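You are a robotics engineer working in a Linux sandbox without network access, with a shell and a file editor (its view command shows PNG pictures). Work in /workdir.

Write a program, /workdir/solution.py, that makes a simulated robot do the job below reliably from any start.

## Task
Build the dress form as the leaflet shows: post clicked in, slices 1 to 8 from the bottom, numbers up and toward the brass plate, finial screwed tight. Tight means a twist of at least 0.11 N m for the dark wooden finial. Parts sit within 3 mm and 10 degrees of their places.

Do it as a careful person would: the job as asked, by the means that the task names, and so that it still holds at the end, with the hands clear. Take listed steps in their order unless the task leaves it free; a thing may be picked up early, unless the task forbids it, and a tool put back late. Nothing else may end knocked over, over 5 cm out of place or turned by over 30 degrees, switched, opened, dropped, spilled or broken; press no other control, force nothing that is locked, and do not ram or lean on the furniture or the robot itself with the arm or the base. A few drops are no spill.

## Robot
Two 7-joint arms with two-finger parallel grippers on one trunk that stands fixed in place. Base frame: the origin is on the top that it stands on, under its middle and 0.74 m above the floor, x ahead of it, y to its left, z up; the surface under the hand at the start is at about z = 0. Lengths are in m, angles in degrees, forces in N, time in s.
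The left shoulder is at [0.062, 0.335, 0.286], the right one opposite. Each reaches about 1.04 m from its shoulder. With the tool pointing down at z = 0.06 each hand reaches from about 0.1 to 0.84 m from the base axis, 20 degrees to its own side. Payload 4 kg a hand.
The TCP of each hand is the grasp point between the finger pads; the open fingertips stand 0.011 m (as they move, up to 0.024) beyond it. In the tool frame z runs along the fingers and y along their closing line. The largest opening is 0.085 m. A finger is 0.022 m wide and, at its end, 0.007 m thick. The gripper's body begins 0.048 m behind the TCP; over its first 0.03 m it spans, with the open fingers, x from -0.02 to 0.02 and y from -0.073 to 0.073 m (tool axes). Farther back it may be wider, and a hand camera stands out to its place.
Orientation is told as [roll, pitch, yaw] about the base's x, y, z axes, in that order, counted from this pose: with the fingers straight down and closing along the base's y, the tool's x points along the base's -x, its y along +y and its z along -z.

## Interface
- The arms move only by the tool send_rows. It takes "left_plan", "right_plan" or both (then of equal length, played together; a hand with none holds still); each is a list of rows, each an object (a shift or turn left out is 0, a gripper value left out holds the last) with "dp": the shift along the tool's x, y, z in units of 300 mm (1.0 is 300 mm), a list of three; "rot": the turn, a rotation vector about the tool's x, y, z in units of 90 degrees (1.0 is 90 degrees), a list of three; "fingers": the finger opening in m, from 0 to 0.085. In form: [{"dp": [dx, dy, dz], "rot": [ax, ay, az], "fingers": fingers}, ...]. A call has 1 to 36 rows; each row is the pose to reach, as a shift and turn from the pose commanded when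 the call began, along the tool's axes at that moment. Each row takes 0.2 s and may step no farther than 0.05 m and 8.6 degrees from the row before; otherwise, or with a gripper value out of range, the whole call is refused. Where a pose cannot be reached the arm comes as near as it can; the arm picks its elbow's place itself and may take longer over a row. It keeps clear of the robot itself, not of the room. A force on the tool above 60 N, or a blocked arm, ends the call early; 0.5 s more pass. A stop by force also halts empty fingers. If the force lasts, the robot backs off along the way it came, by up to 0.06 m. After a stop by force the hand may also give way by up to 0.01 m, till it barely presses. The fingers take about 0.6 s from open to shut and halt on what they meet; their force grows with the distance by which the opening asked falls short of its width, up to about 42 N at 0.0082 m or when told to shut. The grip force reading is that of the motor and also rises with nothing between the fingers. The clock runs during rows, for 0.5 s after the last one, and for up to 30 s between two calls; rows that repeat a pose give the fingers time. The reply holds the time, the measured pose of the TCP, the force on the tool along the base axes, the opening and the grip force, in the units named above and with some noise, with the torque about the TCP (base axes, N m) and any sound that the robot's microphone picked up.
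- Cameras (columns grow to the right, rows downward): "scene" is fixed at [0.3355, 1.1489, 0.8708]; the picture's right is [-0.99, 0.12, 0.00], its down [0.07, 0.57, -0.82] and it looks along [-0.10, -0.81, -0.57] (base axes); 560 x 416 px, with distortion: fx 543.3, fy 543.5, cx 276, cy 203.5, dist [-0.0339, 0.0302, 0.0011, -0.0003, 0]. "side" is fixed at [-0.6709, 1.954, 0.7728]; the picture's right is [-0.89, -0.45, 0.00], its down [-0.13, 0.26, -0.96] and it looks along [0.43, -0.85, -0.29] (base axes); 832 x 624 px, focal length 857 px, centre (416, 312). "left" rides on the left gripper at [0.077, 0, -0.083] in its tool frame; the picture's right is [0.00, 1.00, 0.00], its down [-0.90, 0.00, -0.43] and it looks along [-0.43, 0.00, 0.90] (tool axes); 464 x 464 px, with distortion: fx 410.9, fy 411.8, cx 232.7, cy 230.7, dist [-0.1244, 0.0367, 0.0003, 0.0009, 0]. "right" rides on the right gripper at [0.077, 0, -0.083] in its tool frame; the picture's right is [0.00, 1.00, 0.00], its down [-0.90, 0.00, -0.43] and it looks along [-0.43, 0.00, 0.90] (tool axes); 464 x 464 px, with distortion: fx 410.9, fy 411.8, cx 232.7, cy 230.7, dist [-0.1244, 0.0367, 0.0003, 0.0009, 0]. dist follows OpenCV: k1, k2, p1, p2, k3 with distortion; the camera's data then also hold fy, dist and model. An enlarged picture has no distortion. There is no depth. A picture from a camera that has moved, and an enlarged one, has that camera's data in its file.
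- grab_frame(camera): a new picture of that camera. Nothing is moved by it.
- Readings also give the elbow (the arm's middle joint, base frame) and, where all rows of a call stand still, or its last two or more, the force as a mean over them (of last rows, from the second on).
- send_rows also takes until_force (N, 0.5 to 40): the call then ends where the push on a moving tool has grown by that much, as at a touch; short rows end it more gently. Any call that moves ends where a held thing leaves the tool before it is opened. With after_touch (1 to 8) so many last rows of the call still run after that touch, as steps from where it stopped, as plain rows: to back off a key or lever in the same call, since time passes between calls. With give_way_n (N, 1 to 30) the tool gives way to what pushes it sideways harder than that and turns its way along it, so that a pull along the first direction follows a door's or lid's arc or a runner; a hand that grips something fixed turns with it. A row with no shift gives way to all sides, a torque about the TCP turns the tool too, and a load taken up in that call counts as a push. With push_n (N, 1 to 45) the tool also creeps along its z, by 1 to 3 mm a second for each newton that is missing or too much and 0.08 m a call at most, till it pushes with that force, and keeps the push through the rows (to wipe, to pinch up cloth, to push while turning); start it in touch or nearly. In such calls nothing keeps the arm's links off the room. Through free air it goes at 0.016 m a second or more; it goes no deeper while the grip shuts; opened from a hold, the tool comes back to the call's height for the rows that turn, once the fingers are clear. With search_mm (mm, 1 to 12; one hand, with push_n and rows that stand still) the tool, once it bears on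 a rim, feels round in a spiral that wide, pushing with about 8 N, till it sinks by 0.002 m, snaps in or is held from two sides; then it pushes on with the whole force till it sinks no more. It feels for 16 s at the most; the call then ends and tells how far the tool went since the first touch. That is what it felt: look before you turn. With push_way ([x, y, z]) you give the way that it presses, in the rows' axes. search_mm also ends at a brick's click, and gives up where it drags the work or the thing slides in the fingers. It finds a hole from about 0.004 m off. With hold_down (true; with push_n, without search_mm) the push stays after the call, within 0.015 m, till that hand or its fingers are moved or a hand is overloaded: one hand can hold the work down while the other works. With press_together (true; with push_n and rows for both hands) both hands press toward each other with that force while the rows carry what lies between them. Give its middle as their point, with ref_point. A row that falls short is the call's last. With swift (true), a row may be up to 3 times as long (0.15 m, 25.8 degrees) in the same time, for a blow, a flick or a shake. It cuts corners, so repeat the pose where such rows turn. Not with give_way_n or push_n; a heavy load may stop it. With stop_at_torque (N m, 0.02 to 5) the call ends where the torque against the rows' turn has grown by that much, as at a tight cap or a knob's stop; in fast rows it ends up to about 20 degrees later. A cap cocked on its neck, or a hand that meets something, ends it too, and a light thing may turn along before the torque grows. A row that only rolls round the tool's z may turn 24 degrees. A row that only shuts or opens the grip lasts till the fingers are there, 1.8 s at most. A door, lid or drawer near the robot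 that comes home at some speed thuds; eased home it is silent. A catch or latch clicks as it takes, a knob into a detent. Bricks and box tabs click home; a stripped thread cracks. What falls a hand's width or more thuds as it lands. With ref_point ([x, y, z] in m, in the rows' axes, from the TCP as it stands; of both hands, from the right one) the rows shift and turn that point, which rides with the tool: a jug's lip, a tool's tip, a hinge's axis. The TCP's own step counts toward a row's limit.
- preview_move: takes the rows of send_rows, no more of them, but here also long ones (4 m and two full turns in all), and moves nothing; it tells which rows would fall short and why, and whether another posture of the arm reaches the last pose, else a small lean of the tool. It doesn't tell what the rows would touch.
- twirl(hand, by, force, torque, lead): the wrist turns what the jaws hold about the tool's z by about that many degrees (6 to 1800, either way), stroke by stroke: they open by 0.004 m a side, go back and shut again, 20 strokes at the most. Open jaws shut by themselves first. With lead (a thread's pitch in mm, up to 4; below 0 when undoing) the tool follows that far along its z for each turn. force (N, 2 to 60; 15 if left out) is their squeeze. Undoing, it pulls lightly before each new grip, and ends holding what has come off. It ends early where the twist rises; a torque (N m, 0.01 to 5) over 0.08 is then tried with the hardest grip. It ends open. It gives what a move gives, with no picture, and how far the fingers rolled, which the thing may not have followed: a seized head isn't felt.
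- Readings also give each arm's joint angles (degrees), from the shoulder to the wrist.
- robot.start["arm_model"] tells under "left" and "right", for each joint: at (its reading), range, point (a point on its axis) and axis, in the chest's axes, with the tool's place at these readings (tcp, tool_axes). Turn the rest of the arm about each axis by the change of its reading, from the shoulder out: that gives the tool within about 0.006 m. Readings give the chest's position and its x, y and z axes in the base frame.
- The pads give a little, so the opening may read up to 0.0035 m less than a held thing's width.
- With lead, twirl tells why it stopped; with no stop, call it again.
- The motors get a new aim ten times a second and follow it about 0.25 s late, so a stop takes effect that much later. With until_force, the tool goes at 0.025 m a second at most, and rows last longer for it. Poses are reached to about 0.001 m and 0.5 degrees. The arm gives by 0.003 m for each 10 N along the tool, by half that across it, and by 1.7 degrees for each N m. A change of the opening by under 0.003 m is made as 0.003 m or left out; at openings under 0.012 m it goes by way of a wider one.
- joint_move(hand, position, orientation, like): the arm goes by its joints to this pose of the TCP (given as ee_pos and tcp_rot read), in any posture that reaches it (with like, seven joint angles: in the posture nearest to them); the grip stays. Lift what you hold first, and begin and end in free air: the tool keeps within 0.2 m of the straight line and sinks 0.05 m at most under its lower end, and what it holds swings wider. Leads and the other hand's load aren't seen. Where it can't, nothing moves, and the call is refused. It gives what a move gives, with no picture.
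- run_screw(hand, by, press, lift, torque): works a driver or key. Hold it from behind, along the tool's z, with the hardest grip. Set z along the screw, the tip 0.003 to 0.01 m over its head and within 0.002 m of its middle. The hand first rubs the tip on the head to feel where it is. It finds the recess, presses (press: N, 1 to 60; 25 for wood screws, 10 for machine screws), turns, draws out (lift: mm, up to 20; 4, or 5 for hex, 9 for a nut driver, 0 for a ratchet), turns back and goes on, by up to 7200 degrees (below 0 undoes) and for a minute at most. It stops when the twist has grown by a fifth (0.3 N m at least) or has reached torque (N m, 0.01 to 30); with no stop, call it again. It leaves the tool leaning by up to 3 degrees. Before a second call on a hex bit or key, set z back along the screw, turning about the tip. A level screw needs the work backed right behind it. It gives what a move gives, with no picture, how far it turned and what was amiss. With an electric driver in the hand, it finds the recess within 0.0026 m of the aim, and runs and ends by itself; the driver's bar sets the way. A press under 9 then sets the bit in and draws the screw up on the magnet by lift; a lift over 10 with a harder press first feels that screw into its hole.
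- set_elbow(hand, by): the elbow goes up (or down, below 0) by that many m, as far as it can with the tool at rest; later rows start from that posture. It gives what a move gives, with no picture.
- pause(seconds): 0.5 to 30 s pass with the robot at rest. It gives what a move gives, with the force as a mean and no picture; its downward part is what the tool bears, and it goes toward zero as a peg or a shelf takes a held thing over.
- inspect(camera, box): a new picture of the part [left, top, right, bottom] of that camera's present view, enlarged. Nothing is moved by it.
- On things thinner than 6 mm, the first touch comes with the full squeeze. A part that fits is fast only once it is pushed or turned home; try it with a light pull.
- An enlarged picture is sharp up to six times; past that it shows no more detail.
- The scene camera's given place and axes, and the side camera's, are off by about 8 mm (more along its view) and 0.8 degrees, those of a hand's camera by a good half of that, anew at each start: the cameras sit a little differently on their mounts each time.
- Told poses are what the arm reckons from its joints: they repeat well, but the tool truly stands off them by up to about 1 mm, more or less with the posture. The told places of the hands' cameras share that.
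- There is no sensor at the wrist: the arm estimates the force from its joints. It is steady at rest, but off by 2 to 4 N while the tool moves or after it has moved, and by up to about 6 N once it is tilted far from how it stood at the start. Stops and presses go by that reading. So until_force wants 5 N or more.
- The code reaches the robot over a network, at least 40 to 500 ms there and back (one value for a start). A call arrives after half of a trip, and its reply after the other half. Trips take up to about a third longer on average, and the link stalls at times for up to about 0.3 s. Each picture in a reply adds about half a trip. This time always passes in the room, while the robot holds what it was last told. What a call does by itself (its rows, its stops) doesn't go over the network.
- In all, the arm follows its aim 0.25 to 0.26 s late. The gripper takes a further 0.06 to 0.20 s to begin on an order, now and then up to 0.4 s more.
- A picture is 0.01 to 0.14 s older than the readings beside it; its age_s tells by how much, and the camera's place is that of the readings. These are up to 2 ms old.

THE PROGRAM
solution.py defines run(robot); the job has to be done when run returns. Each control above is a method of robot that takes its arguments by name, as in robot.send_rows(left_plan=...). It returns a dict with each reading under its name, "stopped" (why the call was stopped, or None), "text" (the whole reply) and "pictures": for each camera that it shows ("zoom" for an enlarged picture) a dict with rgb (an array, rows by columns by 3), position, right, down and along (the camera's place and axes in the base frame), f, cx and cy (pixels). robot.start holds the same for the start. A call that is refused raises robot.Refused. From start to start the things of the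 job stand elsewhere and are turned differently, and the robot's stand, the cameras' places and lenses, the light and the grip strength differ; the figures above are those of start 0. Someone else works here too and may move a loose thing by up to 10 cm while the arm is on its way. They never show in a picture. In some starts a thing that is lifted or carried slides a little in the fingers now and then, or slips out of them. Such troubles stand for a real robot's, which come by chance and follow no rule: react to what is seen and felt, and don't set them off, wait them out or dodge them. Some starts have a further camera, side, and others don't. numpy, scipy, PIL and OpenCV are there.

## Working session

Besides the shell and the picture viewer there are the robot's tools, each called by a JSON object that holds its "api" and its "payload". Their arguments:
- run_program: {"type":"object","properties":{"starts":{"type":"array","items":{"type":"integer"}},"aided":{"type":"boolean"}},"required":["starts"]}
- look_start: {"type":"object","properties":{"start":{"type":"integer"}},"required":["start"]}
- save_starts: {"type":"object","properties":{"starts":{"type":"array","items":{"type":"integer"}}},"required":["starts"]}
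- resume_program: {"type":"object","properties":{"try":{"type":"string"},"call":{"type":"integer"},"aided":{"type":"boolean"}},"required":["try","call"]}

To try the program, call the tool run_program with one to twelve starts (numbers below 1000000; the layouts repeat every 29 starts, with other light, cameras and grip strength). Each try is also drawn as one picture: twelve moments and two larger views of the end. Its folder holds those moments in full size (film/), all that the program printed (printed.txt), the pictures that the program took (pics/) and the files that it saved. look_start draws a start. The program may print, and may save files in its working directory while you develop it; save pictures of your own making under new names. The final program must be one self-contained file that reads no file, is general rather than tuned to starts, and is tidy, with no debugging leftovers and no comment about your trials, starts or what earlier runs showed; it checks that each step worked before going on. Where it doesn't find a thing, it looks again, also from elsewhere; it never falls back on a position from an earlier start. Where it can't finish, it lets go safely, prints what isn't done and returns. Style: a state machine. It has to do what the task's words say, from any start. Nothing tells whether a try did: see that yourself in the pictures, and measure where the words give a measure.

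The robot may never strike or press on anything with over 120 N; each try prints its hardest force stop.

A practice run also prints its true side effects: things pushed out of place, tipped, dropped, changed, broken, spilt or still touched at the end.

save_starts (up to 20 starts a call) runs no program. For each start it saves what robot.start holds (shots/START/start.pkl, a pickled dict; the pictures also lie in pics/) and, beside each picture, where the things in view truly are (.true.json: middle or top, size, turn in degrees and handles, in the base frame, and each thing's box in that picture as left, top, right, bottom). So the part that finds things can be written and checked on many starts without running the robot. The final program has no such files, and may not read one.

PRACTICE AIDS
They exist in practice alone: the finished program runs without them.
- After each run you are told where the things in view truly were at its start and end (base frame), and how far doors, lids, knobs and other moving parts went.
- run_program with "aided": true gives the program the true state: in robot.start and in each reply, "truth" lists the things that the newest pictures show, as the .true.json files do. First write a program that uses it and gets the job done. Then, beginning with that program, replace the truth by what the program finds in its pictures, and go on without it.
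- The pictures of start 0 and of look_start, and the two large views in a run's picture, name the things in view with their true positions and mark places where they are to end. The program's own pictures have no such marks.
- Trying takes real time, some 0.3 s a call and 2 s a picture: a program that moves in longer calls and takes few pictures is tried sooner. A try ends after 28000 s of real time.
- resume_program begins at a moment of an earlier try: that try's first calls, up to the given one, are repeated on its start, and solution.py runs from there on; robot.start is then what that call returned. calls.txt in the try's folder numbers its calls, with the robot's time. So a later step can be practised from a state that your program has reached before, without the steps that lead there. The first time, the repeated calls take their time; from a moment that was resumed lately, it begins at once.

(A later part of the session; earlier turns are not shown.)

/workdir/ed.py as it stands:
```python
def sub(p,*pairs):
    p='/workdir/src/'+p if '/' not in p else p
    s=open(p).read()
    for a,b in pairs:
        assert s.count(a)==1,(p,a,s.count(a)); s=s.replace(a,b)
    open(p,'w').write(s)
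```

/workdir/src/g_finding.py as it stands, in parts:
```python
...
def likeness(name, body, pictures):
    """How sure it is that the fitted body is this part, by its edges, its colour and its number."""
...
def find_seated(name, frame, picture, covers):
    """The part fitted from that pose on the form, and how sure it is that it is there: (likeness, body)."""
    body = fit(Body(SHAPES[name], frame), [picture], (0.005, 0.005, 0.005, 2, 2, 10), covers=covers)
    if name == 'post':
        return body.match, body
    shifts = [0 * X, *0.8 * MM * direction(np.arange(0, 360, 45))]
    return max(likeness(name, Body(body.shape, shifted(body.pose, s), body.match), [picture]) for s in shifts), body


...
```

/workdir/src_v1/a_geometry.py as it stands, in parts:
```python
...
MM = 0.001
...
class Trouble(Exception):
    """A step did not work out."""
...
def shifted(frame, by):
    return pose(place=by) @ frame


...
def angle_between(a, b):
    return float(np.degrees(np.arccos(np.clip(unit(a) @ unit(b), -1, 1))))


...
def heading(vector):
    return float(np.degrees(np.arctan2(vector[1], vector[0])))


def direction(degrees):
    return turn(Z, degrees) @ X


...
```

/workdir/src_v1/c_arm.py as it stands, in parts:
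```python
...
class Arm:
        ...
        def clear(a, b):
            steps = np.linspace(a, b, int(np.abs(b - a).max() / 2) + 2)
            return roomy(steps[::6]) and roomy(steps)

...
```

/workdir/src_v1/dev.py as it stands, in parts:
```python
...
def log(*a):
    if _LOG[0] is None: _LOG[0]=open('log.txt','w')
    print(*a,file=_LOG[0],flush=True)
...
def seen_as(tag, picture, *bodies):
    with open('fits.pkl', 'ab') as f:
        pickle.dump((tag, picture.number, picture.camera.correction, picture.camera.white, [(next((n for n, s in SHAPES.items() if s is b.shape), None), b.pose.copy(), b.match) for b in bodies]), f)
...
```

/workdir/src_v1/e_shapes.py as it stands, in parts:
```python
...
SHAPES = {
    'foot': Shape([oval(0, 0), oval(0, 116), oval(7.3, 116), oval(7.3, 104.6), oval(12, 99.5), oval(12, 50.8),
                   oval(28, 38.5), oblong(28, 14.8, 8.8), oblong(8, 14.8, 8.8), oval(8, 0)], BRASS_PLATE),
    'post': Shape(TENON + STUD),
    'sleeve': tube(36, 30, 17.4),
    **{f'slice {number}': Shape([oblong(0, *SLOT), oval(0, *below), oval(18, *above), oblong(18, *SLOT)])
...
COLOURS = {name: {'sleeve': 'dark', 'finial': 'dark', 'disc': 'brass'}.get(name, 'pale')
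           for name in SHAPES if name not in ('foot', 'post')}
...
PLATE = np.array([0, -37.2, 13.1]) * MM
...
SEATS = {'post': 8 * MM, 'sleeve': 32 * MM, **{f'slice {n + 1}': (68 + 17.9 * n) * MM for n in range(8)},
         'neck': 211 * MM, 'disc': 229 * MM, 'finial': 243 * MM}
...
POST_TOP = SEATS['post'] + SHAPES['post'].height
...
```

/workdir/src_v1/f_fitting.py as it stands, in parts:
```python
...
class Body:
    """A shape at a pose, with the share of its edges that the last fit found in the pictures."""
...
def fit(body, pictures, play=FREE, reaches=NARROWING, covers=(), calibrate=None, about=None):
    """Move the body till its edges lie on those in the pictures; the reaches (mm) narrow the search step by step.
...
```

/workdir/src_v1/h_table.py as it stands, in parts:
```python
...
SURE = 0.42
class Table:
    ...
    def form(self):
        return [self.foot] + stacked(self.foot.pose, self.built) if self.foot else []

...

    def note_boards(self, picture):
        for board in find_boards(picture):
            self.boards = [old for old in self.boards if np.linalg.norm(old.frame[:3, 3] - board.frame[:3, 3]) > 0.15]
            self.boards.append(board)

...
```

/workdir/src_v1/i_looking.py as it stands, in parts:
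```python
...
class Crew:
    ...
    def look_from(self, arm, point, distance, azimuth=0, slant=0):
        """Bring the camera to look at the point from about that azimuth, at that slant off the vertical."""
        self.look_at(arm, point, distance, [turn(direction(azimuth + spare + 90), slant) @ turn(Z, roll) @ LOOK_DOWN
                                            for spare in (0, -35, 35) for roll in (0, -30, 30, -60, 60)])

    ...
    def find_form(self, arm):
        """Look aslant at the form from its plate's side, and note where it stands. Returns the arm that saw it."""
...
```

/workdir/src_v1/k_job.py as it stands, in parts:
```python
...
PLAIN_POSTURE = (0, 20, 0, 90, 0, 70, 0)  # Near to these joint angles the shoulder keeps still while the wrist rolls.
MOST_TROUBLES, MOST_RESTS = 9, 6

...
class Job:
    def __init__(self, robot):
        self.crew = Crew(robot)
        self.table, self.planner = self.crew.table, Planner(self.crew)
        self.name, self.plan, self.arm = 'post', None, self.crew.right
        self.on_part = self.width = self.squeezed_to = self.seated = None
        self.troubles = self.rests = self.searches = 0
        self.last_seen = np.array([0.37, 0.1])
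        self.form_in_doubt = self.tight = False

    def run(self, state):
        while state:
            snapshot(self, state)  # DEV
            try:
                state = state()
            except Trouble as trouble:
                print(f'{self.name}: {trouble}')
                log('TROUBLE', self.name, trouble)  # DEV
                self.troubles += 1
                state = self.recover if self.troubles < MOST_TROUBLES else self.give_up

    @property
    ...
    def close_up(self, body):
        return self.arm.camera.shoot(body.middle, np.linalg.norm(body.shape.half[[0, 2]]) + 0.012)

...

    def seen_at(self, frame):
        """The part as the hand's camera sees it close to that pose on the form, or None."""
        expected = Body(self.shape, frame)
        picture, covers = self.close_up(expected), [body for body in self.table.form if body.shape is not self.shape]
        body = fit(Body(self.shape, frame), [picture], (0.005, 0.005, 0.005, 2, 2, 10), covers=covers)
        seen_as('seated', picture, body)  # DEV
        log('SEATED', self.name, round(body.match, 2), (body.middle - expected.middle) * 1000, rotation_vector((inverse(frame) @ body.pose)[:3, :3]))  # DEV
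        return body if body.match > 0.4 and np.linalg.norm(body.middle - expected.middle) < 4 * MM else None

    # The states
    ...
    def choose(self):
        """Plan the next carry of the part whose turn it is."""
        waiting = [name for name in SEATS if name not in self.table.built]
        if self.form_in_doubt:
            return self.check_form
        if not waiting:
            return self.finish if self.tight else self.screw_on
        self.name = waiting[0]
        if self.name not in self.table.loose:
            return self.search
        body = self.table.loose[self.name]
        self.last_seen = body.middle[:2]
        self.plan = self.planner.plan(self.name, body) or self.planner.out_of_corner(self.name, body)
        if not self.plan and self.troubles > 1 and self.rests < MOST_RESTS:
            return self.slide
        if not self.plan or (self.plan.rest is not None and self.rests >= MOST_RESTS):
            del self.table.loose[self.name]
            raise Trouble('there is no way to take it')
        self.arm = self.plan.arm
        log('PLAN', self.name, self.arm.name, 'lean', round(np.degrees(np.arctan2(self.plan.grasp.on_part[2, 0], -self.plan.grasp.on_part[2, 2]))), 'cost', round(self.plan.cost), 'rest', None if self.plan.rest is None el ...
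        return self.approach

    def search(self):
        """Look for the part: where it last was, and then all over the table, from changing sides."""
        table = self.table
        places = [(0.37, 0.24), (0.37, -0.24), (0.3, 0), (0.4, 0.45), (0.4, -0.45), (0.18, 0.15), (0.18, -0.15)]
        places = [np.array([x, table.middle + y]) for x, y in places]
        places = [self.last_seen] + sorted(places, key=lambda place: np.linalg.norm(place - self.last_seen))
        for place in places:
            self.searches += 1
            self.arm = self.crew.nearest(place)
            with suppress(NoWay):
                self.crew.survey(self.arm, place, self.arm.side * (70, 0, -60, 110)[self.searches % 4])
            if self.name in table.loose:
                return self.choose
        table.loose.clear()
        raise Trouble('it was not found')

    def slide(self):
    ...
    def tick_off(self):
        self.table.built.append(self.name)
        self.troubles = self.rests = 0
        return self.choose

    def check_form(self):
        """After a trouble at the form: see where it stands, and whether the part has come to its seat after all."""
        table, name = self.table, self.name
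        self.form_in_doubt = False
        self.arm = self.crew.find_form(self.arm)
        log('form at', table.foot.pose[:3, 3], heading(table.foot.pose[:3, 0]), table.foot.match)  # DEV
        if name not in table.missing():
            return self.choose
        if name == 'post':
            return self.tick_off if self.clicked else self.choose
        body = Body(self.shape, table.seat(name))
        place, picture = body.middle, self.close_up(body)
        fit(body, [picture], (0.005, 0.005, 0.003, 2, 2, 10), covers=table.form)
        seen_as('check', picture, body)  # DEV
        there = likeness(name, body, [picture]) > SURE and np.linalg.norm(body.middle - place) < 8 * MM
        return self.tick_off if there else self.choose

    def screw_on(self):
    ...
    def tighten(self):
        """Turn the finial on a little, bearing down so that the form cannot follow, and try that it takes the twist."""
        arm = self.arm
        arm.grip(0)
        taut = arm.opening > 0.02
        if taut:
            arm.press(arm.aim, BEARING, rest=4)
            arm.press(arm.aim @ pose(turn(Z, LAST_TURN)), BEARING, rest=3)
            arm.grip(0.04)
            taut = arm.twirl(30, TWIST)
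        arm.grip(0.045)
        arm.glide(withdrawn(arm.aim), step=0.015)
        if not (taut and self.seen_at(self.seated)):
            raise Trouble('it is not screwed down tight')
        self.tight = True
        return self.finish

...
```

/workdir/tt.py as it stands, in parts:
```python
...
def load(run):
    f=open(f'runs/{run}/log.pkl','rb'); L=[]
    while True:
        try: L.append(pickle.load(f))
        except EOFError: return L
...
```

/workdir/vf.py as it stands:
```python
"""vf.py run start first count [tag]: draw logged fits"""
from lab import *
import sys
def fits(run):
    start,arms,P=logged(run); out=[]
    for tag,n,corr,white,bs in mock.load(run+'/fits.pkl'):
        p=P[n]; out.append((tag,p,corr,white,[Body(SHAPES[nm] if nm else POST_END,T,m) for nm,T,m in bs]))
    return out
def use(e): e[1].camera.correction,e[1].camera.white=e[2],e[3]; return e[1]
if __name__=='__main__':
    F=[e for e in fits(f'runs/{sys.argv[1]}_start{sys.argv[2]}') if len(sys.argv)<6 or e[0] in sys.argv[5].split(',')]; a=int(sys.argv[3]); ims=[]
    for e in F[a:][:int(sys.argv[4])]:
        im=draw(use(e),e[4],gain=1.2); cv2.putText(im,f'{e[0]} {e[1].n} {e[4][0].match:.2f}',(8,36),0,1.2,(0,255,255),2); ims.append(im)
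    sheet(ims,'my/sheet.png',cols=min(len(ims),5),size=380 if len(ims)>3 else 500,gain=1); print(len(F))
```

```bash
cd /workdir && python3 - <<'E'
from ed import sub
sub('g_finding.py',
('''    """The part fitted from that pose on the form, and how sure it is that it is there: (likeness, body)."""
    body = fit(Body(SHAPES[name], frame), [picture], (0.005, 0.005, 0.005, 2, 2, 10), covers=covers)
    if name == 'post':
        return body.match, body
    shifts = [0 * X, *0.8 * MM * direction(np.arange(0, 360, 45))]
    return max(likeness(name, Body(body.shape, shifted(body.pose, s), body.match), [picture]) for s in shifts), body
''','''    """The part fitted from several places about that pose on the form, with its likeness: (likeness, body)."""
    ways, fits = [0 * X, *direction(np.arange(0, 360, 60))], []
    for way in ways:
        body = Body(SHAPES[name], shifted(frame, 3 * MM * way))
        fits.append(fit(body, [picture], (0.005, 0.005, 0.005, 2, 2, 10), covers=covers))
        if body.match > 0.7:
            break
    body = max(fits, key=lambda body: body.match)
    nearby = [Body(body.shape, shifted(body.pose, 0.8 * MM * way), body.match) for way in ways]
    return max(likeness(name, near, [picture]) for near in nearby) if name in COLOURS else body.match, body
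'''))
sub('h_table.py',
('''    def note_boards(self, picture):
''','''    def forget_parts(self):
        """Keep the loose things only as obstacles, so that they are recognised anew."""
        self.clutter += [solid for body in self.loose.values() for solid in body.solids]
        self.loose.clear()

    def note_boards(self, picture):
'''))
sub('k_job.py',
('MOST_TROUBLES, MOST_RESTS = 9, 6','MOST_TROUBLES, MOST_RESTS = 12, 6'),
('''    def seen_at(self, frame):
''','''    def seen_at(self, frame, within=8 * MM):
'''),
('''        body = fit(Body(self.shape, frame), [picture], (0.005, 0.005, 0.005, 2, 2, 10), covers=covers)
        seen_as('seated', picture, body)  # DEV
        log('SEATED', self.name, round(body.match, 2), ''','''        sureness, body = find_seated(self.name, frame, picture, covers)
        seen_as('seated', picture, body)  # DEV
        log('SEATED', self.name, round(body.match, 2), round(sureness, 2), '''),
('''        return body if body.match > 0.4 and np.linalg.norm(body.middle - expected.middle) < 4 * MM else None
''','''        there = body.match > 0.5 and sureness > 0.35 and np.linalg.norm(body.middle - expected.middle) < within
        return body if there else None
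'''),
('''        """Look for the part: where it last was, and then all over the table, from changing sides."""
''','''        """Look for the part: where it last was, then all over the table from changing sides, and then on the form."""
'''),
('''        table.loose.clear()
        raise Trouble('it was not found')
''','''        table.forget_parts()
        self.form_in_doubt = True
        raise Trouble('it was not found')
'''),
('''        """After a trouble at the form: see where it stands, and whether the part has come to its seat after all."""
''','''        """After a trouble at the form, see where it stands."""
'''),
('''        body = Body(self.shape, table.seat(name))
        place, picture = body.middle, self.close_up(body)
        fit(body, [picture], (0.005, 0.005, 0.003, 2, 2, 10), covers=table.form)
        seen_as('check', picture, body)  # DEV
        there = likeness(name, body, [picture]) > SURE and np.linalg.norm(body.middle - place) < 8 * MM
        return self.tick_off if there else self.choose
''','''        return self.check_seat

    def check_seat(self):
        """Look down on the form from close by, from two sides: the part may have come to its seat after all."""
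        seat = self.table.seat(self.name)
        front, distance = heading(seat[:3, :3] @ PLATE), POST_TOP - SEATS[self.name] + 0.2
        for _ in range(2):
            self.searches += 1
            with suppress(NoWay):
                self.crew.look_from(self.arm, seat[:3, 3], distance, front + (0, 80, -80)[self.searches % 3], 20)
                if self.seen_at(seat):
                    return self.tick_off
        return self.choose
'''),
('''        if not (taut and self.seen_at(self.seated)):
''','''        if not (taut and self.seen_at(self.seated, within=4 * MM)):
'''))
E
sed -i 's/print(\[r for r in R if.*/print("false neg",[(r[0],r[1],r[3],*np.round(r[4:],2).tolist()) for r in R if r[2]!="neg" and not(r[4]>0.35 and r[5]>0.5 and r[6]<8)]); print("false pos",[(r[0],r[1],r[3],*np.round(r[4:],2).tolist()) for r in R if r[2]=="neg" and (r[4]>0.35 and r[5]>0.5 and r[6]<8)]); print("neck neg match",sorted(round(r[5],2) for r in R if r[2]=="neg" and r[3]=="neck")[-4:],"s8 pos match",sorted(round(r[5],2) for r in R if r[2]=="pos" and r[3]=="slice 8")[:4])/' t54.py; time python3 t54.py
```

```text
sleeve   pos 30 [0.85 0.85 0.86 0.87] med 0.89 dist max 5.0
sleeve   neg 30 [0.19 0.2  0.2  0.23] med 0.155 dist max 9.7
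slice 1  pos 30 [0.53 0.73 0.75 0.79] med 0.83 dist max 4.0
slice 1  neg 30 [0.06 0.06 0.07 0.07] med 0.03 dist max 7.1
slice 2  pos 30 [0.65 0.68 0.7  0.71] med 0.775 dist max 4.0
slice 2  neg 30 [0.11 0.12 0.15 0.21] med 0.09 dist max 9.6
slice 3  pos 29 [0.6  0.61 0.64 0.71] med 0.75 dist max 3.5
slice 3  neg 30 [0.13 0.14 0.15 0.27] med 0.09 dist max 5.0
slice 4  pos 29 [0.47 0.53 0.63 0.67] med 0.77 dist max 4.4
slice 4  neg 29 [0.13 0.14 0.15 0.2 ] med 0.07 dist max 7.6
slice 5  pos 29 [0.6  0.65 0.71 0.76] med 0.81 dist max 4.6
slice 5  neg 29 [0.14 0.15 0.16 0.18] med 0.06 dist max 7.1
slice 6  pos 29 [0.65 0.66 0.69 0.72] med 0.8 dist max 4.2
slice 6  neg 29 [0.12 0.12 0.17 0.33] med 0.08 dist max 12.0
slice 7  pos 28 [0.33 0.38 0.66 0.7 ] med 0.75 dist max 4.1
slice 7  neg 29 [0.15 0.16 0.17 0.17] med 0.1 dist max 8.0
slice 7  chk 1 [0.74] med 0.74 dist max 2.0
slice 8  pos 29 [0.46 0.49 0.49 0.52] med 0.6 dist max 4.4
slice 8  neg 28 [0.14 0.2  0.21 0.23] med 0.1 dist max 6.5
slice 8  chk 1 [0.63] med 0.63 dist max 1.3
neck     pos 29 [0.74 0.74 0.76 0.76] med 0.8 dist max 3.5
neck     neg 29 [0.33 0.35 0.36 0.39] med 0.3 dist max 7.9
disc     pos 29 [0.54 0.77 0.78 0.79] med 0.85 dist max 4.3
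disc     neg 29 [0.21 0.22 0.23 0.26] med 0.19 dist max 12.4
finial   pos 89 [0.57 0.75 0.75 0.75] med 0.78 dist max 9.8
finial   neg 29 [0.42 0.44 0.46 0.47] med 0.13 dist max 10.6
false neg [('018_start150', 109, 'slice 7', 0.33, 0.76, 2.56), ('019_start154', 144, 'finial', 0.77, 0.77, 8.15), ('025_start164', 142, 'finial', 0.57, 0.57, 9.85)]
false pos [('019_start162', 128, 'finial', 0.47, 0.9, 6.69), ('025_start172', 126, 'finial', 0.46, 0.9, 7.67)]
neck neg match [np.float64(0.33), np.float64(0.35), np.float64(0.36), np.float64(0.39)] s8 pos match [np.float64(0.56), np.float64(0.6), np.float64(0.61), np.float64(0.61)]
035_start188 385 slice 8 0.63 0.7
035_start190 477 slice 8 0.51 0.55
035_start190 442 slice 8 0.11 0.48
035_start190 442 slice 7 0.83 0.83
real	3m32.552s
user	6m45.677s
sys	0m5.464s
```

```bash
cd /workdir && python3 - <<'E'
from ed import sub
sub('k_job.py',
('''        self.troubles = self.rests = self.searches = 0
''','''        self.troubles, self.rests, self.searches = dict.fromkeys(SEATS, 0), 0, 0
'''),
('''                self.troubles += 1
                state = self.recover if self.troubles < MOST_TROUBLES else self.give_up
''','''                self.troubles[self.name] += 1
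                state = self.recover if self.troubles[self.name] < MOST_TROUBLES else self.give_up
'''),
('self.troubles > 1 and','self.troubles[self.name] > 1 and'),
('''        self.troubles = self.rests = 0
''','''        self.rests = 0
'''),
('[self.searches % 3], 20)','[self.searches % 3], 25)'))
E
cat > t55.py <<'E'
from lab import *
from vf import fits, use
R=pickle.load(open('my/seated.pkl','rb'))
for run in sorted({r[0] for r in R}):
    rs=[r for r in R if r[0]==run and r[2]=='neg' and r[3]=='finial']
    if not rs: continue
    e=next(e for e in fits('runs/'+run) if e[1].n==rs[0][1]); print(run, 'slant %.0f'%angle_between(e[1].told[:3,3]-e[4][0].middle,Z), 'like %.2f match %.2f'%rs[0][4:6])
E
python3 t55.py | sort -k3 -n | awk '{printf "%s:%s/%s  ", $3,$5,$7}'; echo
cat > x_seat.py <<'E'

_leave, _choose, _seat = Job.leave, Job.choose, Job.check_seat
_asked, _skipped = set(), set()
def leave(self):
    _leave(self)
    self.form_in_doubt = True
    if self.name == 'post': self.form_in_doubt = False; return self.tick_off
    raise Trouble('TEST doubt')
def choose(self):
    waiting = [n for n in SEATS if n not in self.table.built]
    if waiting and waiting[0] != 'post' and waiting[0] not in _asked and not self.form_in_doubt:
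        self.name = waiting[0]; _asked.add(self.name)
        self.arm = self.crew.find_form(self.arm)
        if _seat(self) == self.tick_off: print('TEST FALSE POSITIVE', self.name)
    return _choose(self)
def check_seat(self):
    if self.name == 'slice 3' and self.name not in _skipped:
        _skipped.add(self.name); return self.choose
    return _seat(self)
Job.leave, Job.choose, Job.check_seat = leave, choose, check_seat
E
./mk.sh x_seat.py
```

```text
4:0.47/0.90  6:0.46/0.90  9:0.42/0.84  10:0.42/0.83  13:0.24/0.47  14:0.42/0.83  14:0.44/0.86  19:0.08/0.16  19:0.22/0.44  19:0.13/0.27  19:0.10/0.21  20:0.22/0.44  20:0.21/0.42  21:0.09/0.18  24:0.19/0.38  24:0.10/0.20  24:0.09/0.17  24:0.12/0.23  24:0.11/0.22  24:0.20/0.40  24:0.11/0.22  24:0.21/0.42  25:0.18/0.36  29:0.07/0.14  29:0.08/0.15  31:0.07/0.13  31:0.07/0.13  33:0.07/0.14  36:0.09/0.18  
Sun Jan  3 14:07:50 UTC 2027
```

{"api": "run_program", "payload": {"starts": [188,190,187,186]}}

```text
start 188: the program ran to its end; ended at 2571 s after 1203 calls; force stops 0; side effects: none; picture: runs/037_start188/film.png
truly, at the start (base frame, m): dress form foot middle [0.241, -0.041, 0.014], turned -92.0 degrees; long dark sleeve middle [0.448, 0.213, 0.026], turned -117.0 degrees; dress form slice middle [0.271, -0.317, 0.017], turned -90.0 degrees; dress form slice middle [0.361, 0.258, 0.017], turned 90.0 degrees; dress form slice middle [0.217, 0.132, 0.015], turned -156.0 degrees; dress form slice middle [0.35, -0.165, 0.017], turned 124.0 degrees; dress form slice middle [0.252, 0.244, 0.017], turned -60.0 degrees; dress form slice middle [0.384, -0.294, 0.017], turned 86.0 degrees; dress form slice middle [0.359, 0.132, 0.017], turned -86.0 degrees; dress form slice middle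 [0.27, -0.192, 0.017], turned -84.0 degrees; short pale neck middle [0.448, -0.335, 0.017], turned 90.0 degrees; brass neck disc middle [0.473, -0.225, 0.012], turned -163.0 degrees; flat metal post middle [0.501, 0.132, 0.013], turned 0.0 degrees; dark wooden finial middle [0.462, -0.042, 0.013], turned -69.0 degrees; dress form leaflet middle [0.623, -0.03, 0.133], turned -90.0 degrees; finial board middle [0.358, -0.255, 0.009], turned -90.0 degrees
truly, at the end (base frame, m): dress form foot middle [0.242, -0.041, 0.014], turned -92.0 degrees; long dark sleeve middle [0.241, -0.041, 0.05], turned -49.0 degrees; dress form slice middle [0.243, -0.042, 0.077], turned -93.0 degrees; dress form slice middle [0.243, -0.042, 0.095], turned -93.0 degrees; dress form slice middle [0.243, -0.042, 0.113], turned -93.0 degrees; dress form slice middle [0.241, -0.042, 0.131], turned -93.0 degrees; dress form slice middle [0.238, -0.041, 0.149], turned -92.0 degrees; dress form slice middle [0.238, -0.041, 0.166], turned -92.0 degrees; dress form slice middle [0.239, -0.041, 0.184], turned -92.0 degrees; dress form slice middle [0.242, -0.041, 0.202], turned -94.0 degrees; short pale neck middle [0.242, -0.041, 0.22], turned 152.0 degrees; brass neck disc middle [0.243, -0.041, 0.233], turned 176.0 degrees; flat metal post middle [0.242, -0.041, 0.128], turned 87.0 degrees; dark wooden finial middle [0.242, -0.041, 0.254], turned -143.0 degrees
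sleeve: TEST doubt
slice 1: TEST doubt
slice 1: it was not found
slice 2: there is no way to take it
slice 2: the fingers did not get hold of it
slice 2: TEST doubt
slice 3: TEST doubt
slice 3: it was not found
slice 4: the left hand fell short of its goal
slice 4: TEST doubt
slice 5: TEST doubt
slice 5: the left hand fell short of its goal
slice 5: it was not found
slice 5: the left hand fell short of its goal
slice 5: it was not found
slice 5: the left hand fell short of its goal
slice 5: it was not found
slice 5: the left hand fell short of its goal
slice 5: it was not found
slice 6: TEST doubt
slice 7: TEST doubt
slice 8: TEST doubt
slice 8: the left hand fell short of its goal
slice 8: it was not found
slice 8: the left hand fell short of its goal
slice 8: it was not found
slice 8: the left hand fell short of its goal
slice 8: the left hand fell short of its goal
slice 8: it was not found
neck: there is no way to take it
neck: TEST doubt
disc: TEST doubt
disc: the left hand fell short of its goal
disc: it was not found
finial: TEST doubt
The dress form is built.

start 190: the program ran to its end; ended at 1682 s after 896 calls; force stops 0; side effects: none; picture: runs/037_start190/film.png
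truly, at the start (base frame, m): dress form foot middle [0.353, -0.132, 0.014], turned 145.0 degrees; long dark sleeve middle [0.45, 0.03, 0.026], turned 90.0 degrees; dress form slice middle [0.22, -0.429, 0.016], turned -171.0 degrees; dress form slice middle [0.359, 0.207, 0.017], turned -23.0 degrees; dress form slice middle [0.233, 0.066, 0.017], turned -62.0 degrees; dress form slice middle [0.395, -0.266, 0.017], turned 50.0 degrees; dress form slice middle [0.237, 0.171, 0.017], turned -32.0 degrees; dress form slice middle [0.368, -0.382, 0.017], turned 167.0 degrees; dress form slice middle [0.359, 0.032, 0.017], turned -86.0 degrees; dress form slice middle [0.288, -0.302, 0.017], turned 177.0 degrees; short pale neck middle [0.497, -0.435, 0.014], turned 108.0 degrees; brass neck disc middle [0.466, -0.368, 0.012], turned 18.0 degrees; flat metal post middle [0.493, 0.091, 0.015], turned 76.0 degrees; dark wooden finial middle [0.499, -0.231, 0.016], turned -2.0 degrees; dress form leaflet middle [0.623, -0.13, 0.133], turned -90.0 degrees; post board middle [0.358, 0.095, 0.016], turned -90.0 degrees
truly, at the end (base frame, m): dress form foot middle [0.353, -0.132, 0.014], turned 145.0 degrees; long dark sleeve middle [0.353, -0.132, 0.05], turned 75.0 degrees; dress form slice middle [0.352, -0.133, 0.077], turned 146.0 degrees; dress form slice middle [0.352, -0.133, 0.095], turned 145.0 degrees; dress form slice middle [0.351, -0.133, 0.113], turned 145.0 degrees; dress form slice middle [0.353, -0.131, 0.131], turned 146.0 degrees; dress form slice middle [0.355, -0.129, 0.149], turned 145.0 degrees; dress form slice middle [0.355, -0.128, 0.166], turned 145.0 degrees; dress form slice middle [0.355, -0.129, 0.184], turned 144.0 degrees; dress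 form slice middle [0.353, -0.132, 0.202], turned 144.0 degrees; short pale neck middle [0.353, -0.132, 0.22], turned 170.0 degrees; brass neck disc middle [0.354, -0.132, 0.233], turned 29.0 degrees; flat metal post middle [0.353, -0.132, 0.128], turned 145.0 degrees; dark wooden finial middle [0.353, -0.132, 0.254], turned -106.0 degrees
sleeve: TEST doubt
slice 1: TEST doubt
slice 1: it was not found
slice 1: it was not found
slice 2: TEST doubt
slice 3: TEST doubt
slice 3: it was not found
slice 4: TEST doubt
slice 5: TEST doubt
slice 6: TEST doubt
slice 7: TEST doubt
slice 8: TEST doubt
neck: TEST doubt
disc: TEST doubt
finial: TEST doubt
The dress form is built.

start 187: the program ran to its end; ended at 1543 s after 767 calls; force stops 0; side effects: none; picture: runs/037_start187/film.png
truly, at the start (base frame, m): dress form foot middle [0.229, -0.025, 0.014], turned -179.0 degrees; long dark sleeve middle [0.437, 0.211, 0.026], turned -141.0 degrees; dress form slice middle [0.271, -0.317, 0.017], turned -90.0 degrees; dress form slice middle [0.346, 0.313, 0.017], turned -168.0 degrees; dress form slice middle [0.24, 0.137, 0.017], turned -172.0 degrees; dress form slice middle [0.367, -0.201, 0.017], turned 117.0 degrees; dress form slice middle [0.221, 0.265, 0.016], turned -17.0 degrees; dress form slice middle [0.372, -0.331, 0.017], turned -118.0 degrees; dress form slice middle [0.372, 0.128, 0.017], turned -169.0 degrees; dress form slice middle [0.218, -0.204, 0.016], turned 27.0 degrees; short pale neck middle [0.471, -0.308, 0.017], turned -84.0 degrees; brass neck disc middle [0.495, -0.254, 0.01], turned 85.0 degrees; flat metal post middle [0.468, 0.322, 0.015], turned 166.0 degrees; dark wooden finial middle [0.499, -0.376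, 0.015], turned -10.0 degrees; dress form leaflet middle [0.623, -0.03, 0.133], turned -90.0 degrees; finial board middle [0.358, -0.255, 0.009], turned -90.0 degrees
truly, at the end (base frame, m): dress form foot middle [0.229, -0.025, 0.014], turned -180.0 degrees; long dark sleeve middle [0.229, -0.025, 0.05], turned 0.0 degrees; dress form slice middle [0.228, -0.026, 0.077], turned -180.0 degrees; dress form slice middle [0.228, -0.025, 0.095], turned -180.0 degrees; dress form slice middle [0.228, -0.026, 0.113], turned -180.0 degrees; dress form slice middle [0.228, -0.024, 0.131], turned -180.0 degrees; dress form slice middle [0.229, -0.02, 0.149], turned -180.0 degrees; dress form slice middle [0.229, -0.021, 0.167], turned -180.0 degrees; dress form slice middle [0.229, -0.022, 0.185], turned -179.0 degrees; dress form slice middle [0.229, -0.025, 0.203], turned -179.0 degrees; short pale neck middle [0.229, -0.025, 0.221], turned -45.0 degrees; brass neck disc middle [0.229, -0.026, 0.234], turned 167.0 degrees; flat metal post middle [0.229, -0.025, 0.128], turned 0.0 degrees; dark wooden finial middle [0.229, -0.025, 0.255], turned -174.0 degrees
sleeve: TEST doubt
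slice 1: TEST doubt
slice 1: it was not found
slice 2: TEST doubt
slice 3: TEST doubt
slice 3: it was not found
slice 4: TEST doubt
slice 5: TEST doubt
slice 6: it does not lie where it did
slice 6: TEST doubt
slice 7: TEST doubt
slice 8: TEST doubt
neck: there is no way to take it
neck: it does not lie where it did
neck: TEST doubt
disc: TEST doubt
finial: TEST doubt
The dress form is built.

start 186: the program ran to its end; ended at 2378 s after 1021 calls; force stops 0; side effects: none; picture: runs/037_start186/film.png
truly, at the start (base frame, m): dress form foot middle [0.23, -0.23, 0.014], turned 11.0 degrees; long dark sleeve middle [0.47, 0.151, 0.015], turned -5.0 degrees; dress form slice middle [0.235, -0.525, 0.017], turned -68.0 degrees; dress form slice middle [0.361, 0.058, 0.017], turned 90.0 degrees; dress form slice middle [0.254, -0.089, 0.017], turned 147.0 degrees; dress form slice middle [0.374, -0.424, 0.017], turned -7.0 degrees; dress form slice middle [0.214, 0.099, 0.014], turned -58.0 degrees; dress form slice middle [0.428, -0.539, 0.017], turned -88.0 degrees; dress form slice middle [0.359, -0.068, 0.017], turned -86.0 degrees; dress form slice middle [0.24, -0.37, 0.017], turned 161.0 degrees; short pale neck middle [0.49, -0.58, 0.017], turned 109.0 degrees; brass neck disc middle [0.401, -0.337, 0.012], turned -27.0 degrees; flat metal post middle [0.492, -0.008, 0.015], turned -180.0 degrees; dark wooden finial middle [0.47, -0.425, 0.022], turned -104.0 degrees; finial board middle [0.368, -0.46, 0.009], turned -90.0 degrees; dress form leaflet middle [0.626, -0.252, 0.133], turned -90.0 degrees
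truly, at the end (base frame, m): dress form foot middle [0.17, -0.237, 0.014], turned 14.0 degrees; long dark sleeve middle [0.17, -0.238, 0.05], turned -11.0 degrees; dress form slice middle [0.17, -0.237, 0.077], turned 15.0 degrees; dress form slice middle [0.17, -0.236, 0.095], turned 15.0 degrees; dress form slice middle [0.17, -0.237, 0.113], turned 14.0 degrees; dress form slice middle [0.171, -0.238, 0.131], turned 15.0 degrees; dress form slice middle [0.171, -0.241, 0.149], turned 14.0 degrees; dress form slice middle [0.171, -0.241, 0.167], turned 15.0 degrees; dress form slice middle [0.172, -0.24, 0.185], turned 15.0 degrees; dress form slice middle [0.17, -0.237, 0.203], turned 15.0 degrees; short pale neck middle [0.17, -0.236, 0.221], turned -114.0 degrees; brass neck disc middle [0.17, -0.237, 0.234], turned -53.0 degrees; flat metal post middle [0.17, -0.237, 0.128], turned 14.0 degrees; dark wooden finial middle [0.17, -0.237, 0.255], turned 26.0 degrees
post: there is no way to take it
post: the form is not seen where it stood
sleeve: TEST doubt
slice 1: TEST doubt
slice 2: it slipped out of the fingers
slice 2: TEST doubt
slice 3: the left hand fell short of its goal
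slice 3: TEST doubt
slice 3: it was not found
slice 4: TEST doubt
slice 5: TEST doubt
slice 6: the left hand fell short of its goal
slice 6: TEST doubt
slice 7: it slipped out of the fingers
slice 7: TEST doubt
slice 8: the left hand fell short of its goal
slice 8: TEST doubt
neck: TEST doubt
disc: it does not go in
disc: TEST doubt
finial: TEST doubt
The dress form is built.
```

```bash
cd /workdir && grep -n -B9 "fell short" runs/037_start188/log.txt | sed -E 's/ F \[[^]]*\] w [0-9.]+ [0-9.]+//' | cut -c1-330 | sed -n 1,42p; echo ......; grep -n -B7 "fell short" runs/037_start186/log.txt | sed -E 's/ F \[[^]]*\] w [0-9.]+ [0-9.]+//' | cut -c1-330 | sed -n 1,26p
```

```text
608-   456 inspect l [165, 169, 296, 299] pic 202
609-SEATED slice 3 0.69 0.69 [1.0291 0.0527 1.1497] [0.0595 0.0027 0.2781]
610-STATE tick_off slice 3 456
611-STATE choose slice 3 456
612-   457 joint l 920.7 [0.1861, -0.0442, 0.466] [-5.4, 25.6, 117.3] q [47, -5, -28, 87, 9, 73, -16] dq 1 
613-   458 joint l 924.1 [-0.0757, 0.1103, 0.4477] [-79.4, 37.4, 62.1] q [39, -62, -76, 106, 20, 75, -31] dq 1 
614-   459 joint l 925.9 [-0.168, -0.0464, 0.3383] [-48.6, 41.7, 69.9] q [20, -54, -90, 98, 2, 56, -34] dq 0 
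615-   REFUSED joint_move it found no way there; nothing moved
616-   460 send_ l 927.4 [-0.1124, -0.0386, 0.3534] [-46.3, 41.4, 78.4] q [19, -52, -86, 101, 3, 58, -33]  ["left hand out of reach, approached as far as the arm can: row 3 (row 3: the arm would meet the robot's body; short by 0.01 m and 1.0 degrees)"]
617:TROUBLE slice 4 the left hand fell short of its goal
--
739-TROUBLE slice 5 TEST doubt
740-STATE recover slice 5 542
741-STATE choose slice 5 542
742-STATE check_form slice 5 542
743-   543 joint l 1090.3 [0.1715, -0.1641, 0.3731] [-2.9, -3.2, 91.4] q [70, 30, -17, 54, 12, 98, 3] dq 0 
744-   544 joint l 1093.3 [0.1741, 0.1553, 0.5048] [-13.4, 14.6, 149.9] q [50, -14, -22, 84, 14, 107, -38] dq 1 
745-   545 joint l 1097.1 [-0.1212, 0.0147, 0.343] [-26.3, 47.3, 127.6] q [9, -57, -86, 85, -5, 87, -59] dq 2 
746-   REFUSED joint_move it found no way there; nothing moved
747-   546 send_ l 1098.3 [-0.0864, 0.0026, 0.3499] [-27.8, 50.2, 128.4] q [7, -57, -85, 89, -3, 83, -58]  ["left hand out of reach, approached as far as the arm can: row 2 (row 2: the arm would meet the robot's body; short by 0.004 m and 0.0 degrees)"]
748:TROUBLE slice 5 the left hand fell short of its goal
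--
784-STATE recover slice 5 577
785-STATE choose slice 5 577
786-STATE check_form slice 5 577
787-   578 joint l 1178.1 [0.3462, 0.2563, 0.3991] [0.6, 11.0, 145.6] q [-16, -10, -19, 98, -9, 81, 32] dq 1 
788-   579 joint l 1181.0 [0.0393, 0.1641, 0.3225] [-3.7, -15.2, 127.3] q [9, -17, -56, 112, -13, 94, -8] dq 1 
789-   580 joint l 1183.8 [-0.0634, 0.0913, 0.3698] [-42.1, 33.2, 89.4] q [38, -38, -83, 105, 14, 78, -45] dq 2 
790-   REFUSED joint_move it found no way there; nothing moved
791-   REFUSED joint_move it found no way there; nothing moved
792-   581 send_ l 1185.2 [-0.0451, 0.0562, 0.37] [-42.1, 35.6, 91.8] q [31, -38, -84, 106, 14, 73, -45]  ["left hand out of reach, approached as far as the arm can: row 2 (row 2: the arm would meet the robot's body; short by 0.018 m and 2.0 degrees)"]
793:TROUBLE slice 5 the left hand fell short of its goal
--
837-TROUBLE slice 5 it was not found
838-STATE recover slice 5 621
839-STATE choose slice 5 621
840-STATE check_form slice 5 621
841-   622 joint l 1272.5 [0.3156, 0.2412, 0.3888] [-8.3, 7.4, 120.4] q [-12, -15, -22, 103, -6, 79, 49] dq 0 
842-   623 joint l 1276.8 [0.1238, 0.1934, 0.3994] [-53.8, 13.0, 108.9] q [26, -39, -62, 116, 20, 86, -18] dq 1 
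843-   624 joint l 1279.0 [-0.0457, 0.056, 0.3704] [-42.1, 35.6, 92.0] q [30, -40, -83, 105, 13, 73, -43] dq 2 
844-   REFUSED joint_move it found no way there; nothing moved
845-   625 send_ l 1280.0 [-0.0453, 0.0561, 0.3704] [-42.0, 35.6, 92.0] q [31, -39, -83, 106, 13, 73, -43]  ["left hand out of reach, approached as far as the arm can: row 1 (row 1: the arm would meet the robot's body; short by 0.019 m and 2.0 degrees)"]
......
446-   317 joint l 709.2 [-0.0607, -0.2008, 0.3657] [-37.1, 38.9, 128.2] q [-39, -63, -96, 37, -13, 108, -45] dq 2 
447-   318 joint l 711.4 [-0.0636, -0.28, 0.3842] [-42.4, 26.3, 100.8] q [-47, -62, -94, 24, -23, 105, -19] dq 1 
448-   319 inspect l [0, 0, 464, 464] pic 117
449-   320 joint l 715.9 [-0.2376, -0.0744, 0.8519] [-97.4, 48.1, 29.1] q [-14, -43, -63, 7, -7, 92, 2] dq 6 
450-   REFUSED joint_move it found no way there; nothing moved
451-   REFUSED joint_move it found no way there; nothing moved
452-   321 send_ l 718.8 [-0.1398, -0.0305, 0.904] [-90.5, 59.1, 33.6] q [-6, -34, -53, 14, -12, 90, 2]  ["left hand out of reach, approached as far as the arm can: row 5 (row 5: the arm would meet the robot's body; short by 0.013 m and 1.0 degrees)"]
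453:TROUBLE slice 3 the left hand fell short of its goal
--
768-   546 inspect l [0, 0, 464, 464] pic 203
769-   547 inspect l [128, 150, 264, 286] pic 204
770-   548 joint l 1229.7 [0.3352, -0.0691, 0.6332] [33.5, 31.0, 141.0] q [19, 8, -18, 52, -31, 89, 3] dq 0 
771-   549 joint l 1232.3 [0.0907, -0.0339, 0.876] [8.9, 68.7, 116.9] q [5, -13, -37, 30, -31, 90, 0] dq 1 
772-   REFUSED joint_move it found no way there; nothing moved
773-   REFUSED joint_move it found no way there; nothing moved
774-   550 send_ l 1234.6 [-0.0384, -0.0351, 0.9009] [-30.8, 74.5, 76.6] q [2, -22, -42, 24, -31, 89, -1]  ["left hand out of reach, approached as far as the arm can: row 6 (row 6: the arm would meet the robot's body; short by 0.006 m and 1.0 degrees)"]
775:TROUBLE slice 6 the left hand fell short of its goal
--
939-SEATED slice 8 0.6 0.14 [1.8531 0.4714 0.4983] [-0.9035 -0.4648  0.7341]
940-   REFUSED joint_move it found no way there; nothing moved
941-   658 joint l 1492.2 [-0.078, -0.1892, 0.4896] [5.3, 57.3, 139.5] q [-9, -55, -69, 73, -26, 68, -38] dq 5 
942-   REFUSED joint_move it found no way there; nothing moved
943-   659 joint l 1493.7 [-0.1406, -0.1426, 0.5758] [15.2, 61.0, 140.4] q [2, -49, -65, 67, -20, 70, -41] dq 11 
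944-   REFUSED joint_move it found no way there; nothing moved
945-   660 send_ l 1494.7 [-0.1405, -0.1431, 0.5753] [15.0, 61.1, 140.3] q [2, -49, -65, 67, -20, 70, -41]  ["left hand out of reach, approached as far as the arm can: row 1 (row 1: the arm would meet the robot's body; short by 0.028 m and 2.0 degrees)"]
946:TROUBLE slice 8 the left hand fell short of its goal
```

```bash
cd /workdir && for s in 186 187 188 190; do echo "== $s"; grep -E "^SEATED|TEST|STATE check_seat|not found" runs/037_start$s/log.txt | sed -E 's/ \[.*//; s/SEATED //; s/TROUBLE.*TEST doubt/>/; s/STATE check_seat.*/C/; s/TROUBLE.*not found/NF/' | tr '\n' ';' | sed -E 's/slice /s/g'; echo; done; grep -n -E "STATE|TROUBLE|^top|^form|^cal|PLAN|stopped" runs/037_start186/log.txt | sed -n 1,42p | cut -c1-160
```

```text
== 186
post 0.76 0.76;sleeve 0.29 0.14;sleeve 0.37 0.18;sleeve 0.9 0.9;>;C;sleeve 0.9 0.9;s1 0.16 0.02;s1 0.19 0.03;s1 0.84 0.71;>;C;s1 0.85 0.85;s2 0.41 0.08;s2 0.41 0.08;s2 0.79 0.79;>;C;s2 0.77 0.72;s3 0.72 0.54;>;C;NF;C;s3 0.66 0.66;s4 0.28 0.07;s4 0.29 0.1;s4 0.79 0.79;>;C;s4 0.8 0.8;s5 0.19 0.05;s5 0.21 0.04;s5 0.82 0.82;>;C;s5 0.84 0.84;s6 0.88 0.88;>;C;s6 0.82 0.82;s7 0.36 0.13;s7 0.38 0.18;s7 0.7 0.7;>;C;s7 0.8 0.8;s8 0.6 0.14;s8 0.71 0.67;>;C;s8 0.66 0.62;neck 0.34 0.34;neck 0.22 0.22;neck 0.81 0.81;>;C;neck 0.83 0.83;disc 0.39 0.2;disc 0.38 0.19;disc 0.88 0.88;>;C;disc 0.85 0.85;finial 0.13 0.06;finial 0.41 0.21;finial 0.79 0.79;>;C;finial 0.76 0.76;finial 0.76 0.76;finial 0.75 0.75;
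== 187
post 0.84 0.84;sleeve 0.33 0.17;sleeve 0.36 0.18;sleeve 0.89 0.89;>;C;sleeve 0.88 0.88;s1 0.23 0.02;s1 0.24 0.02;s1 0.87 0.87;>;C;s1 0.67 0.18;s1 0.34 0.09;NF;C;s1 0.87 0.87;s2 0.36 0.09;s2 0.37 0.17;s2 0.78 0.78;>;C;s2 0.78 0.78;s3 0.5 0.12;s3 0.33 0.07;s3 0.81 0.81;>;C;NF;C;s3 0.74 0.74;s4 0.27 0.05;s4 0.19 0.08;s4 0.79 0.79;>;C;s4 0.74 0.74;s5 0.28 0.06;s5 0.27 0.05;s5 0.83 0.83;>;C;s5 0.83 0.77;s6 0.33 0.08;s6 0.33 0.13;s6 0.81 0.81;>;C;s6 0.75 0.75;s7 0.24 0.05;s7 0.25 0.05;s7 0.73 0.73;>;C;s7 0.77 0.77;s8 0.5 0.14;s8 0.5 0.11;s8 0.7 0.66;>;C;s8 0.73 0.65;neck 0.25 0.25;neck 0.23 0.22;neck 0.81 0.81;>;C;neck 0.83 0.83;disc 0.45 0.22;disc 0.41 0.21;disc 0.89 0.89;>;C;disc 0.85 0.85;finial 0.12 0.06;finial 0.12 0.06;finial 0.78 0.78;>;C;finial 0.79 0.79;finial 0.78 0.78;finial 0.76 0.76;
== 188
post 0.81 0.81;sleeve 0.36 0.18;sleeve 0.37 0.18;sleeve 0.9 0.9;>;C;sleeve 0.83 0.83;s1 0.3 0.03;s1 0.16 0.02;s1 0.85 0.85;>;C;s1 0.74 0.18;s1 0.67 0.17;NF;C;s1 0.87 0.8;s2 0.42 0.23;s2 0.44 0.1;s2 0.8 0.79;>;C;s2 0.78 0.78;s3 0.47 0.22;s3 0.32 0.08;s3 0.76 0.76;>;C;NF;C;s3 0.69 0.69;s4 0.79 0.79;>;C;s4 0.76 0.76;s5 0.25 0.05;s5 0.22 0.04;s5 0.87 0.87;>;NF;NF;NF;NF;C;s5 0.88 0.88;s6 0.32 0.06;s6 0.36 0.11;s6 0.84 0.8;>;C;s6 0.83 0.83;s7 0.44 0.17;s7 0.43 0.19;s7 0.74 0.74;>;C;s7 0.8 0.8;s8 0.58 0.12;s8 0.55 0.13;s8 0.66 0.61;>;NF;NF;NF;C;s8 0.76 0.59;neck 0.31 0.31;neck 0.22 0.22;neck 0.74 0.74;>;C;neck 0.76 0.76;disc 0.4 0.2;disc 0.42 0.21;disc 0.86 0.86;>;NF;C;disc 0.89 0.89;finial 0.19 0.1;finial 0.13 0.07;finial 0.78 0.78;>;C;finial 0.76 0.76;finial 0.76 0.76;finial 0.78 0.78;
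== 190
post 0.86 0.86;sleeve 0.2 0.1;sleeve 0.35 0.17;sleeve 0.88 0.88;>;C;sleeve 0.89 0.89;s1 0.14 0.01;s1 0.14 0.02;s1 0.83 0.81;>;C;s1 0.11 0.02;s1 0.1 0.02;NF;C;s1 0.17 0.04;s1 0.16 0.05;NF;C;s1 0.89 0.89;s2 0.41 0.08;s2 0.41 0.12;s2 0.75 0.75;>;C;s2 0.79 0.79;s3 0.38 0.14;s3 0.45 0.09;s3 0.76 0.76;>;C;NF;C;s3 0.63 0.63;s4 0.31 0.06;s4 0.33 0.14;s4 0.82 0.82;>;C;s4 0.72 0.72;s5 0.21 0.06;s5 0.26 0.05;s5 0.81 0.8;>;C;s5 0.83 0.79;s6 0.31 0.06;s6 0.32 0.06;s6 0.82 0.78;>;C;s6 0.84 0.84;s7 0.3 0.11;s7 0.22 0.06;s7 0.69 0.69;>;C;s7 0.78 0.78;s8 0.48 0.15;s8 0.55 0.18;s8 0.71 0.7;>;C;s8 0.7 0.62;neck 0.25 0.25;neck 0.25 0.25;neck 0.8 0.8;>;C;neck 0.77 0.77;disc 0.34 0.17;disc 0.35 0.18;disc 0.87 0.87;>;C;disc 0.86 0.86;finial 0.12 0.06;finial 0.14 0.07;finial 0.81 0.81;>;C;finial 0.76 0.76;finial 0.8 0.8;finial 0.84 0.84;
1:STATE look_around post 0
14:cal right [-0.0018 -0.0038 -0.0063] [ 0.1763 -0.1967  0.0825] [ 0.2295 -0.2302 -0.    ]
58:cal left [-0.0011 -0.0012  0.0007] [ 0.1335  0.1092 -0.1802] [ 0.2296 -0.2305 -0.    ]
78:STATE choose post 74
79:TROUBLE post there is no way to take it
80:STATE recover post 74
81:STATE choose post 74
82:STATE search post 74
89:STATE choose post 80
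90:PLAN post right lean -50 cost 84 rest None [ 19.3339   0.     104.959 ] 0.022
91:STATE approach post 80
100:STATE take post 87
107:STATE carry post 92
114:top 0.08 [ 1.8235 -0.8813  0.    ] -0.0
115:TROUBLE post the form is not seen where it stood
116:STATE recover post 97
117:STATE put_down post 97
129:STATE choose post 106
130:STATE check_form post 106
135:form at [ 0.1685 -0.2364 -0.    ] 14.167366526633412 0.7148712321889148
136:STATE choose post 110
137:PLAN post right lean -45 cost 119 rest None [ 18.6588   0.     134.4709] 0.03
138:STATE approach post 110
144:STATE take post 114
151:STATE carry post 119
158:top 0.58 [0.6789 0.0924 0.    ] 0.5
159:STATE click_in post 124
169:STATE leave post 131
174:STATE tick_off post 134
175:STATE choose post 134
188:PLAN sleeve left lean 60 cost 10 rest None [11.854  -0.     24.8439] 0.046
189:STATE approach sleeve 144
197:STATE take sleeve 150
204:STATE carry sleeve 155
209:top 0.57 [ 1.3492 -2.253   0.    ] 0.1
210:STATE thread sleeve 158
218:STATE leave sleeve 164
223:TROUBLE sleeve TEST doubt
224:STATE recover sleeve 167
225:STATE choose sleeve 167
226:STATE check_form sleeve 167
241:form at [ 0.1694 -0.2376 -0.    ] 14.289789513539938 0.6804662942292776
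```

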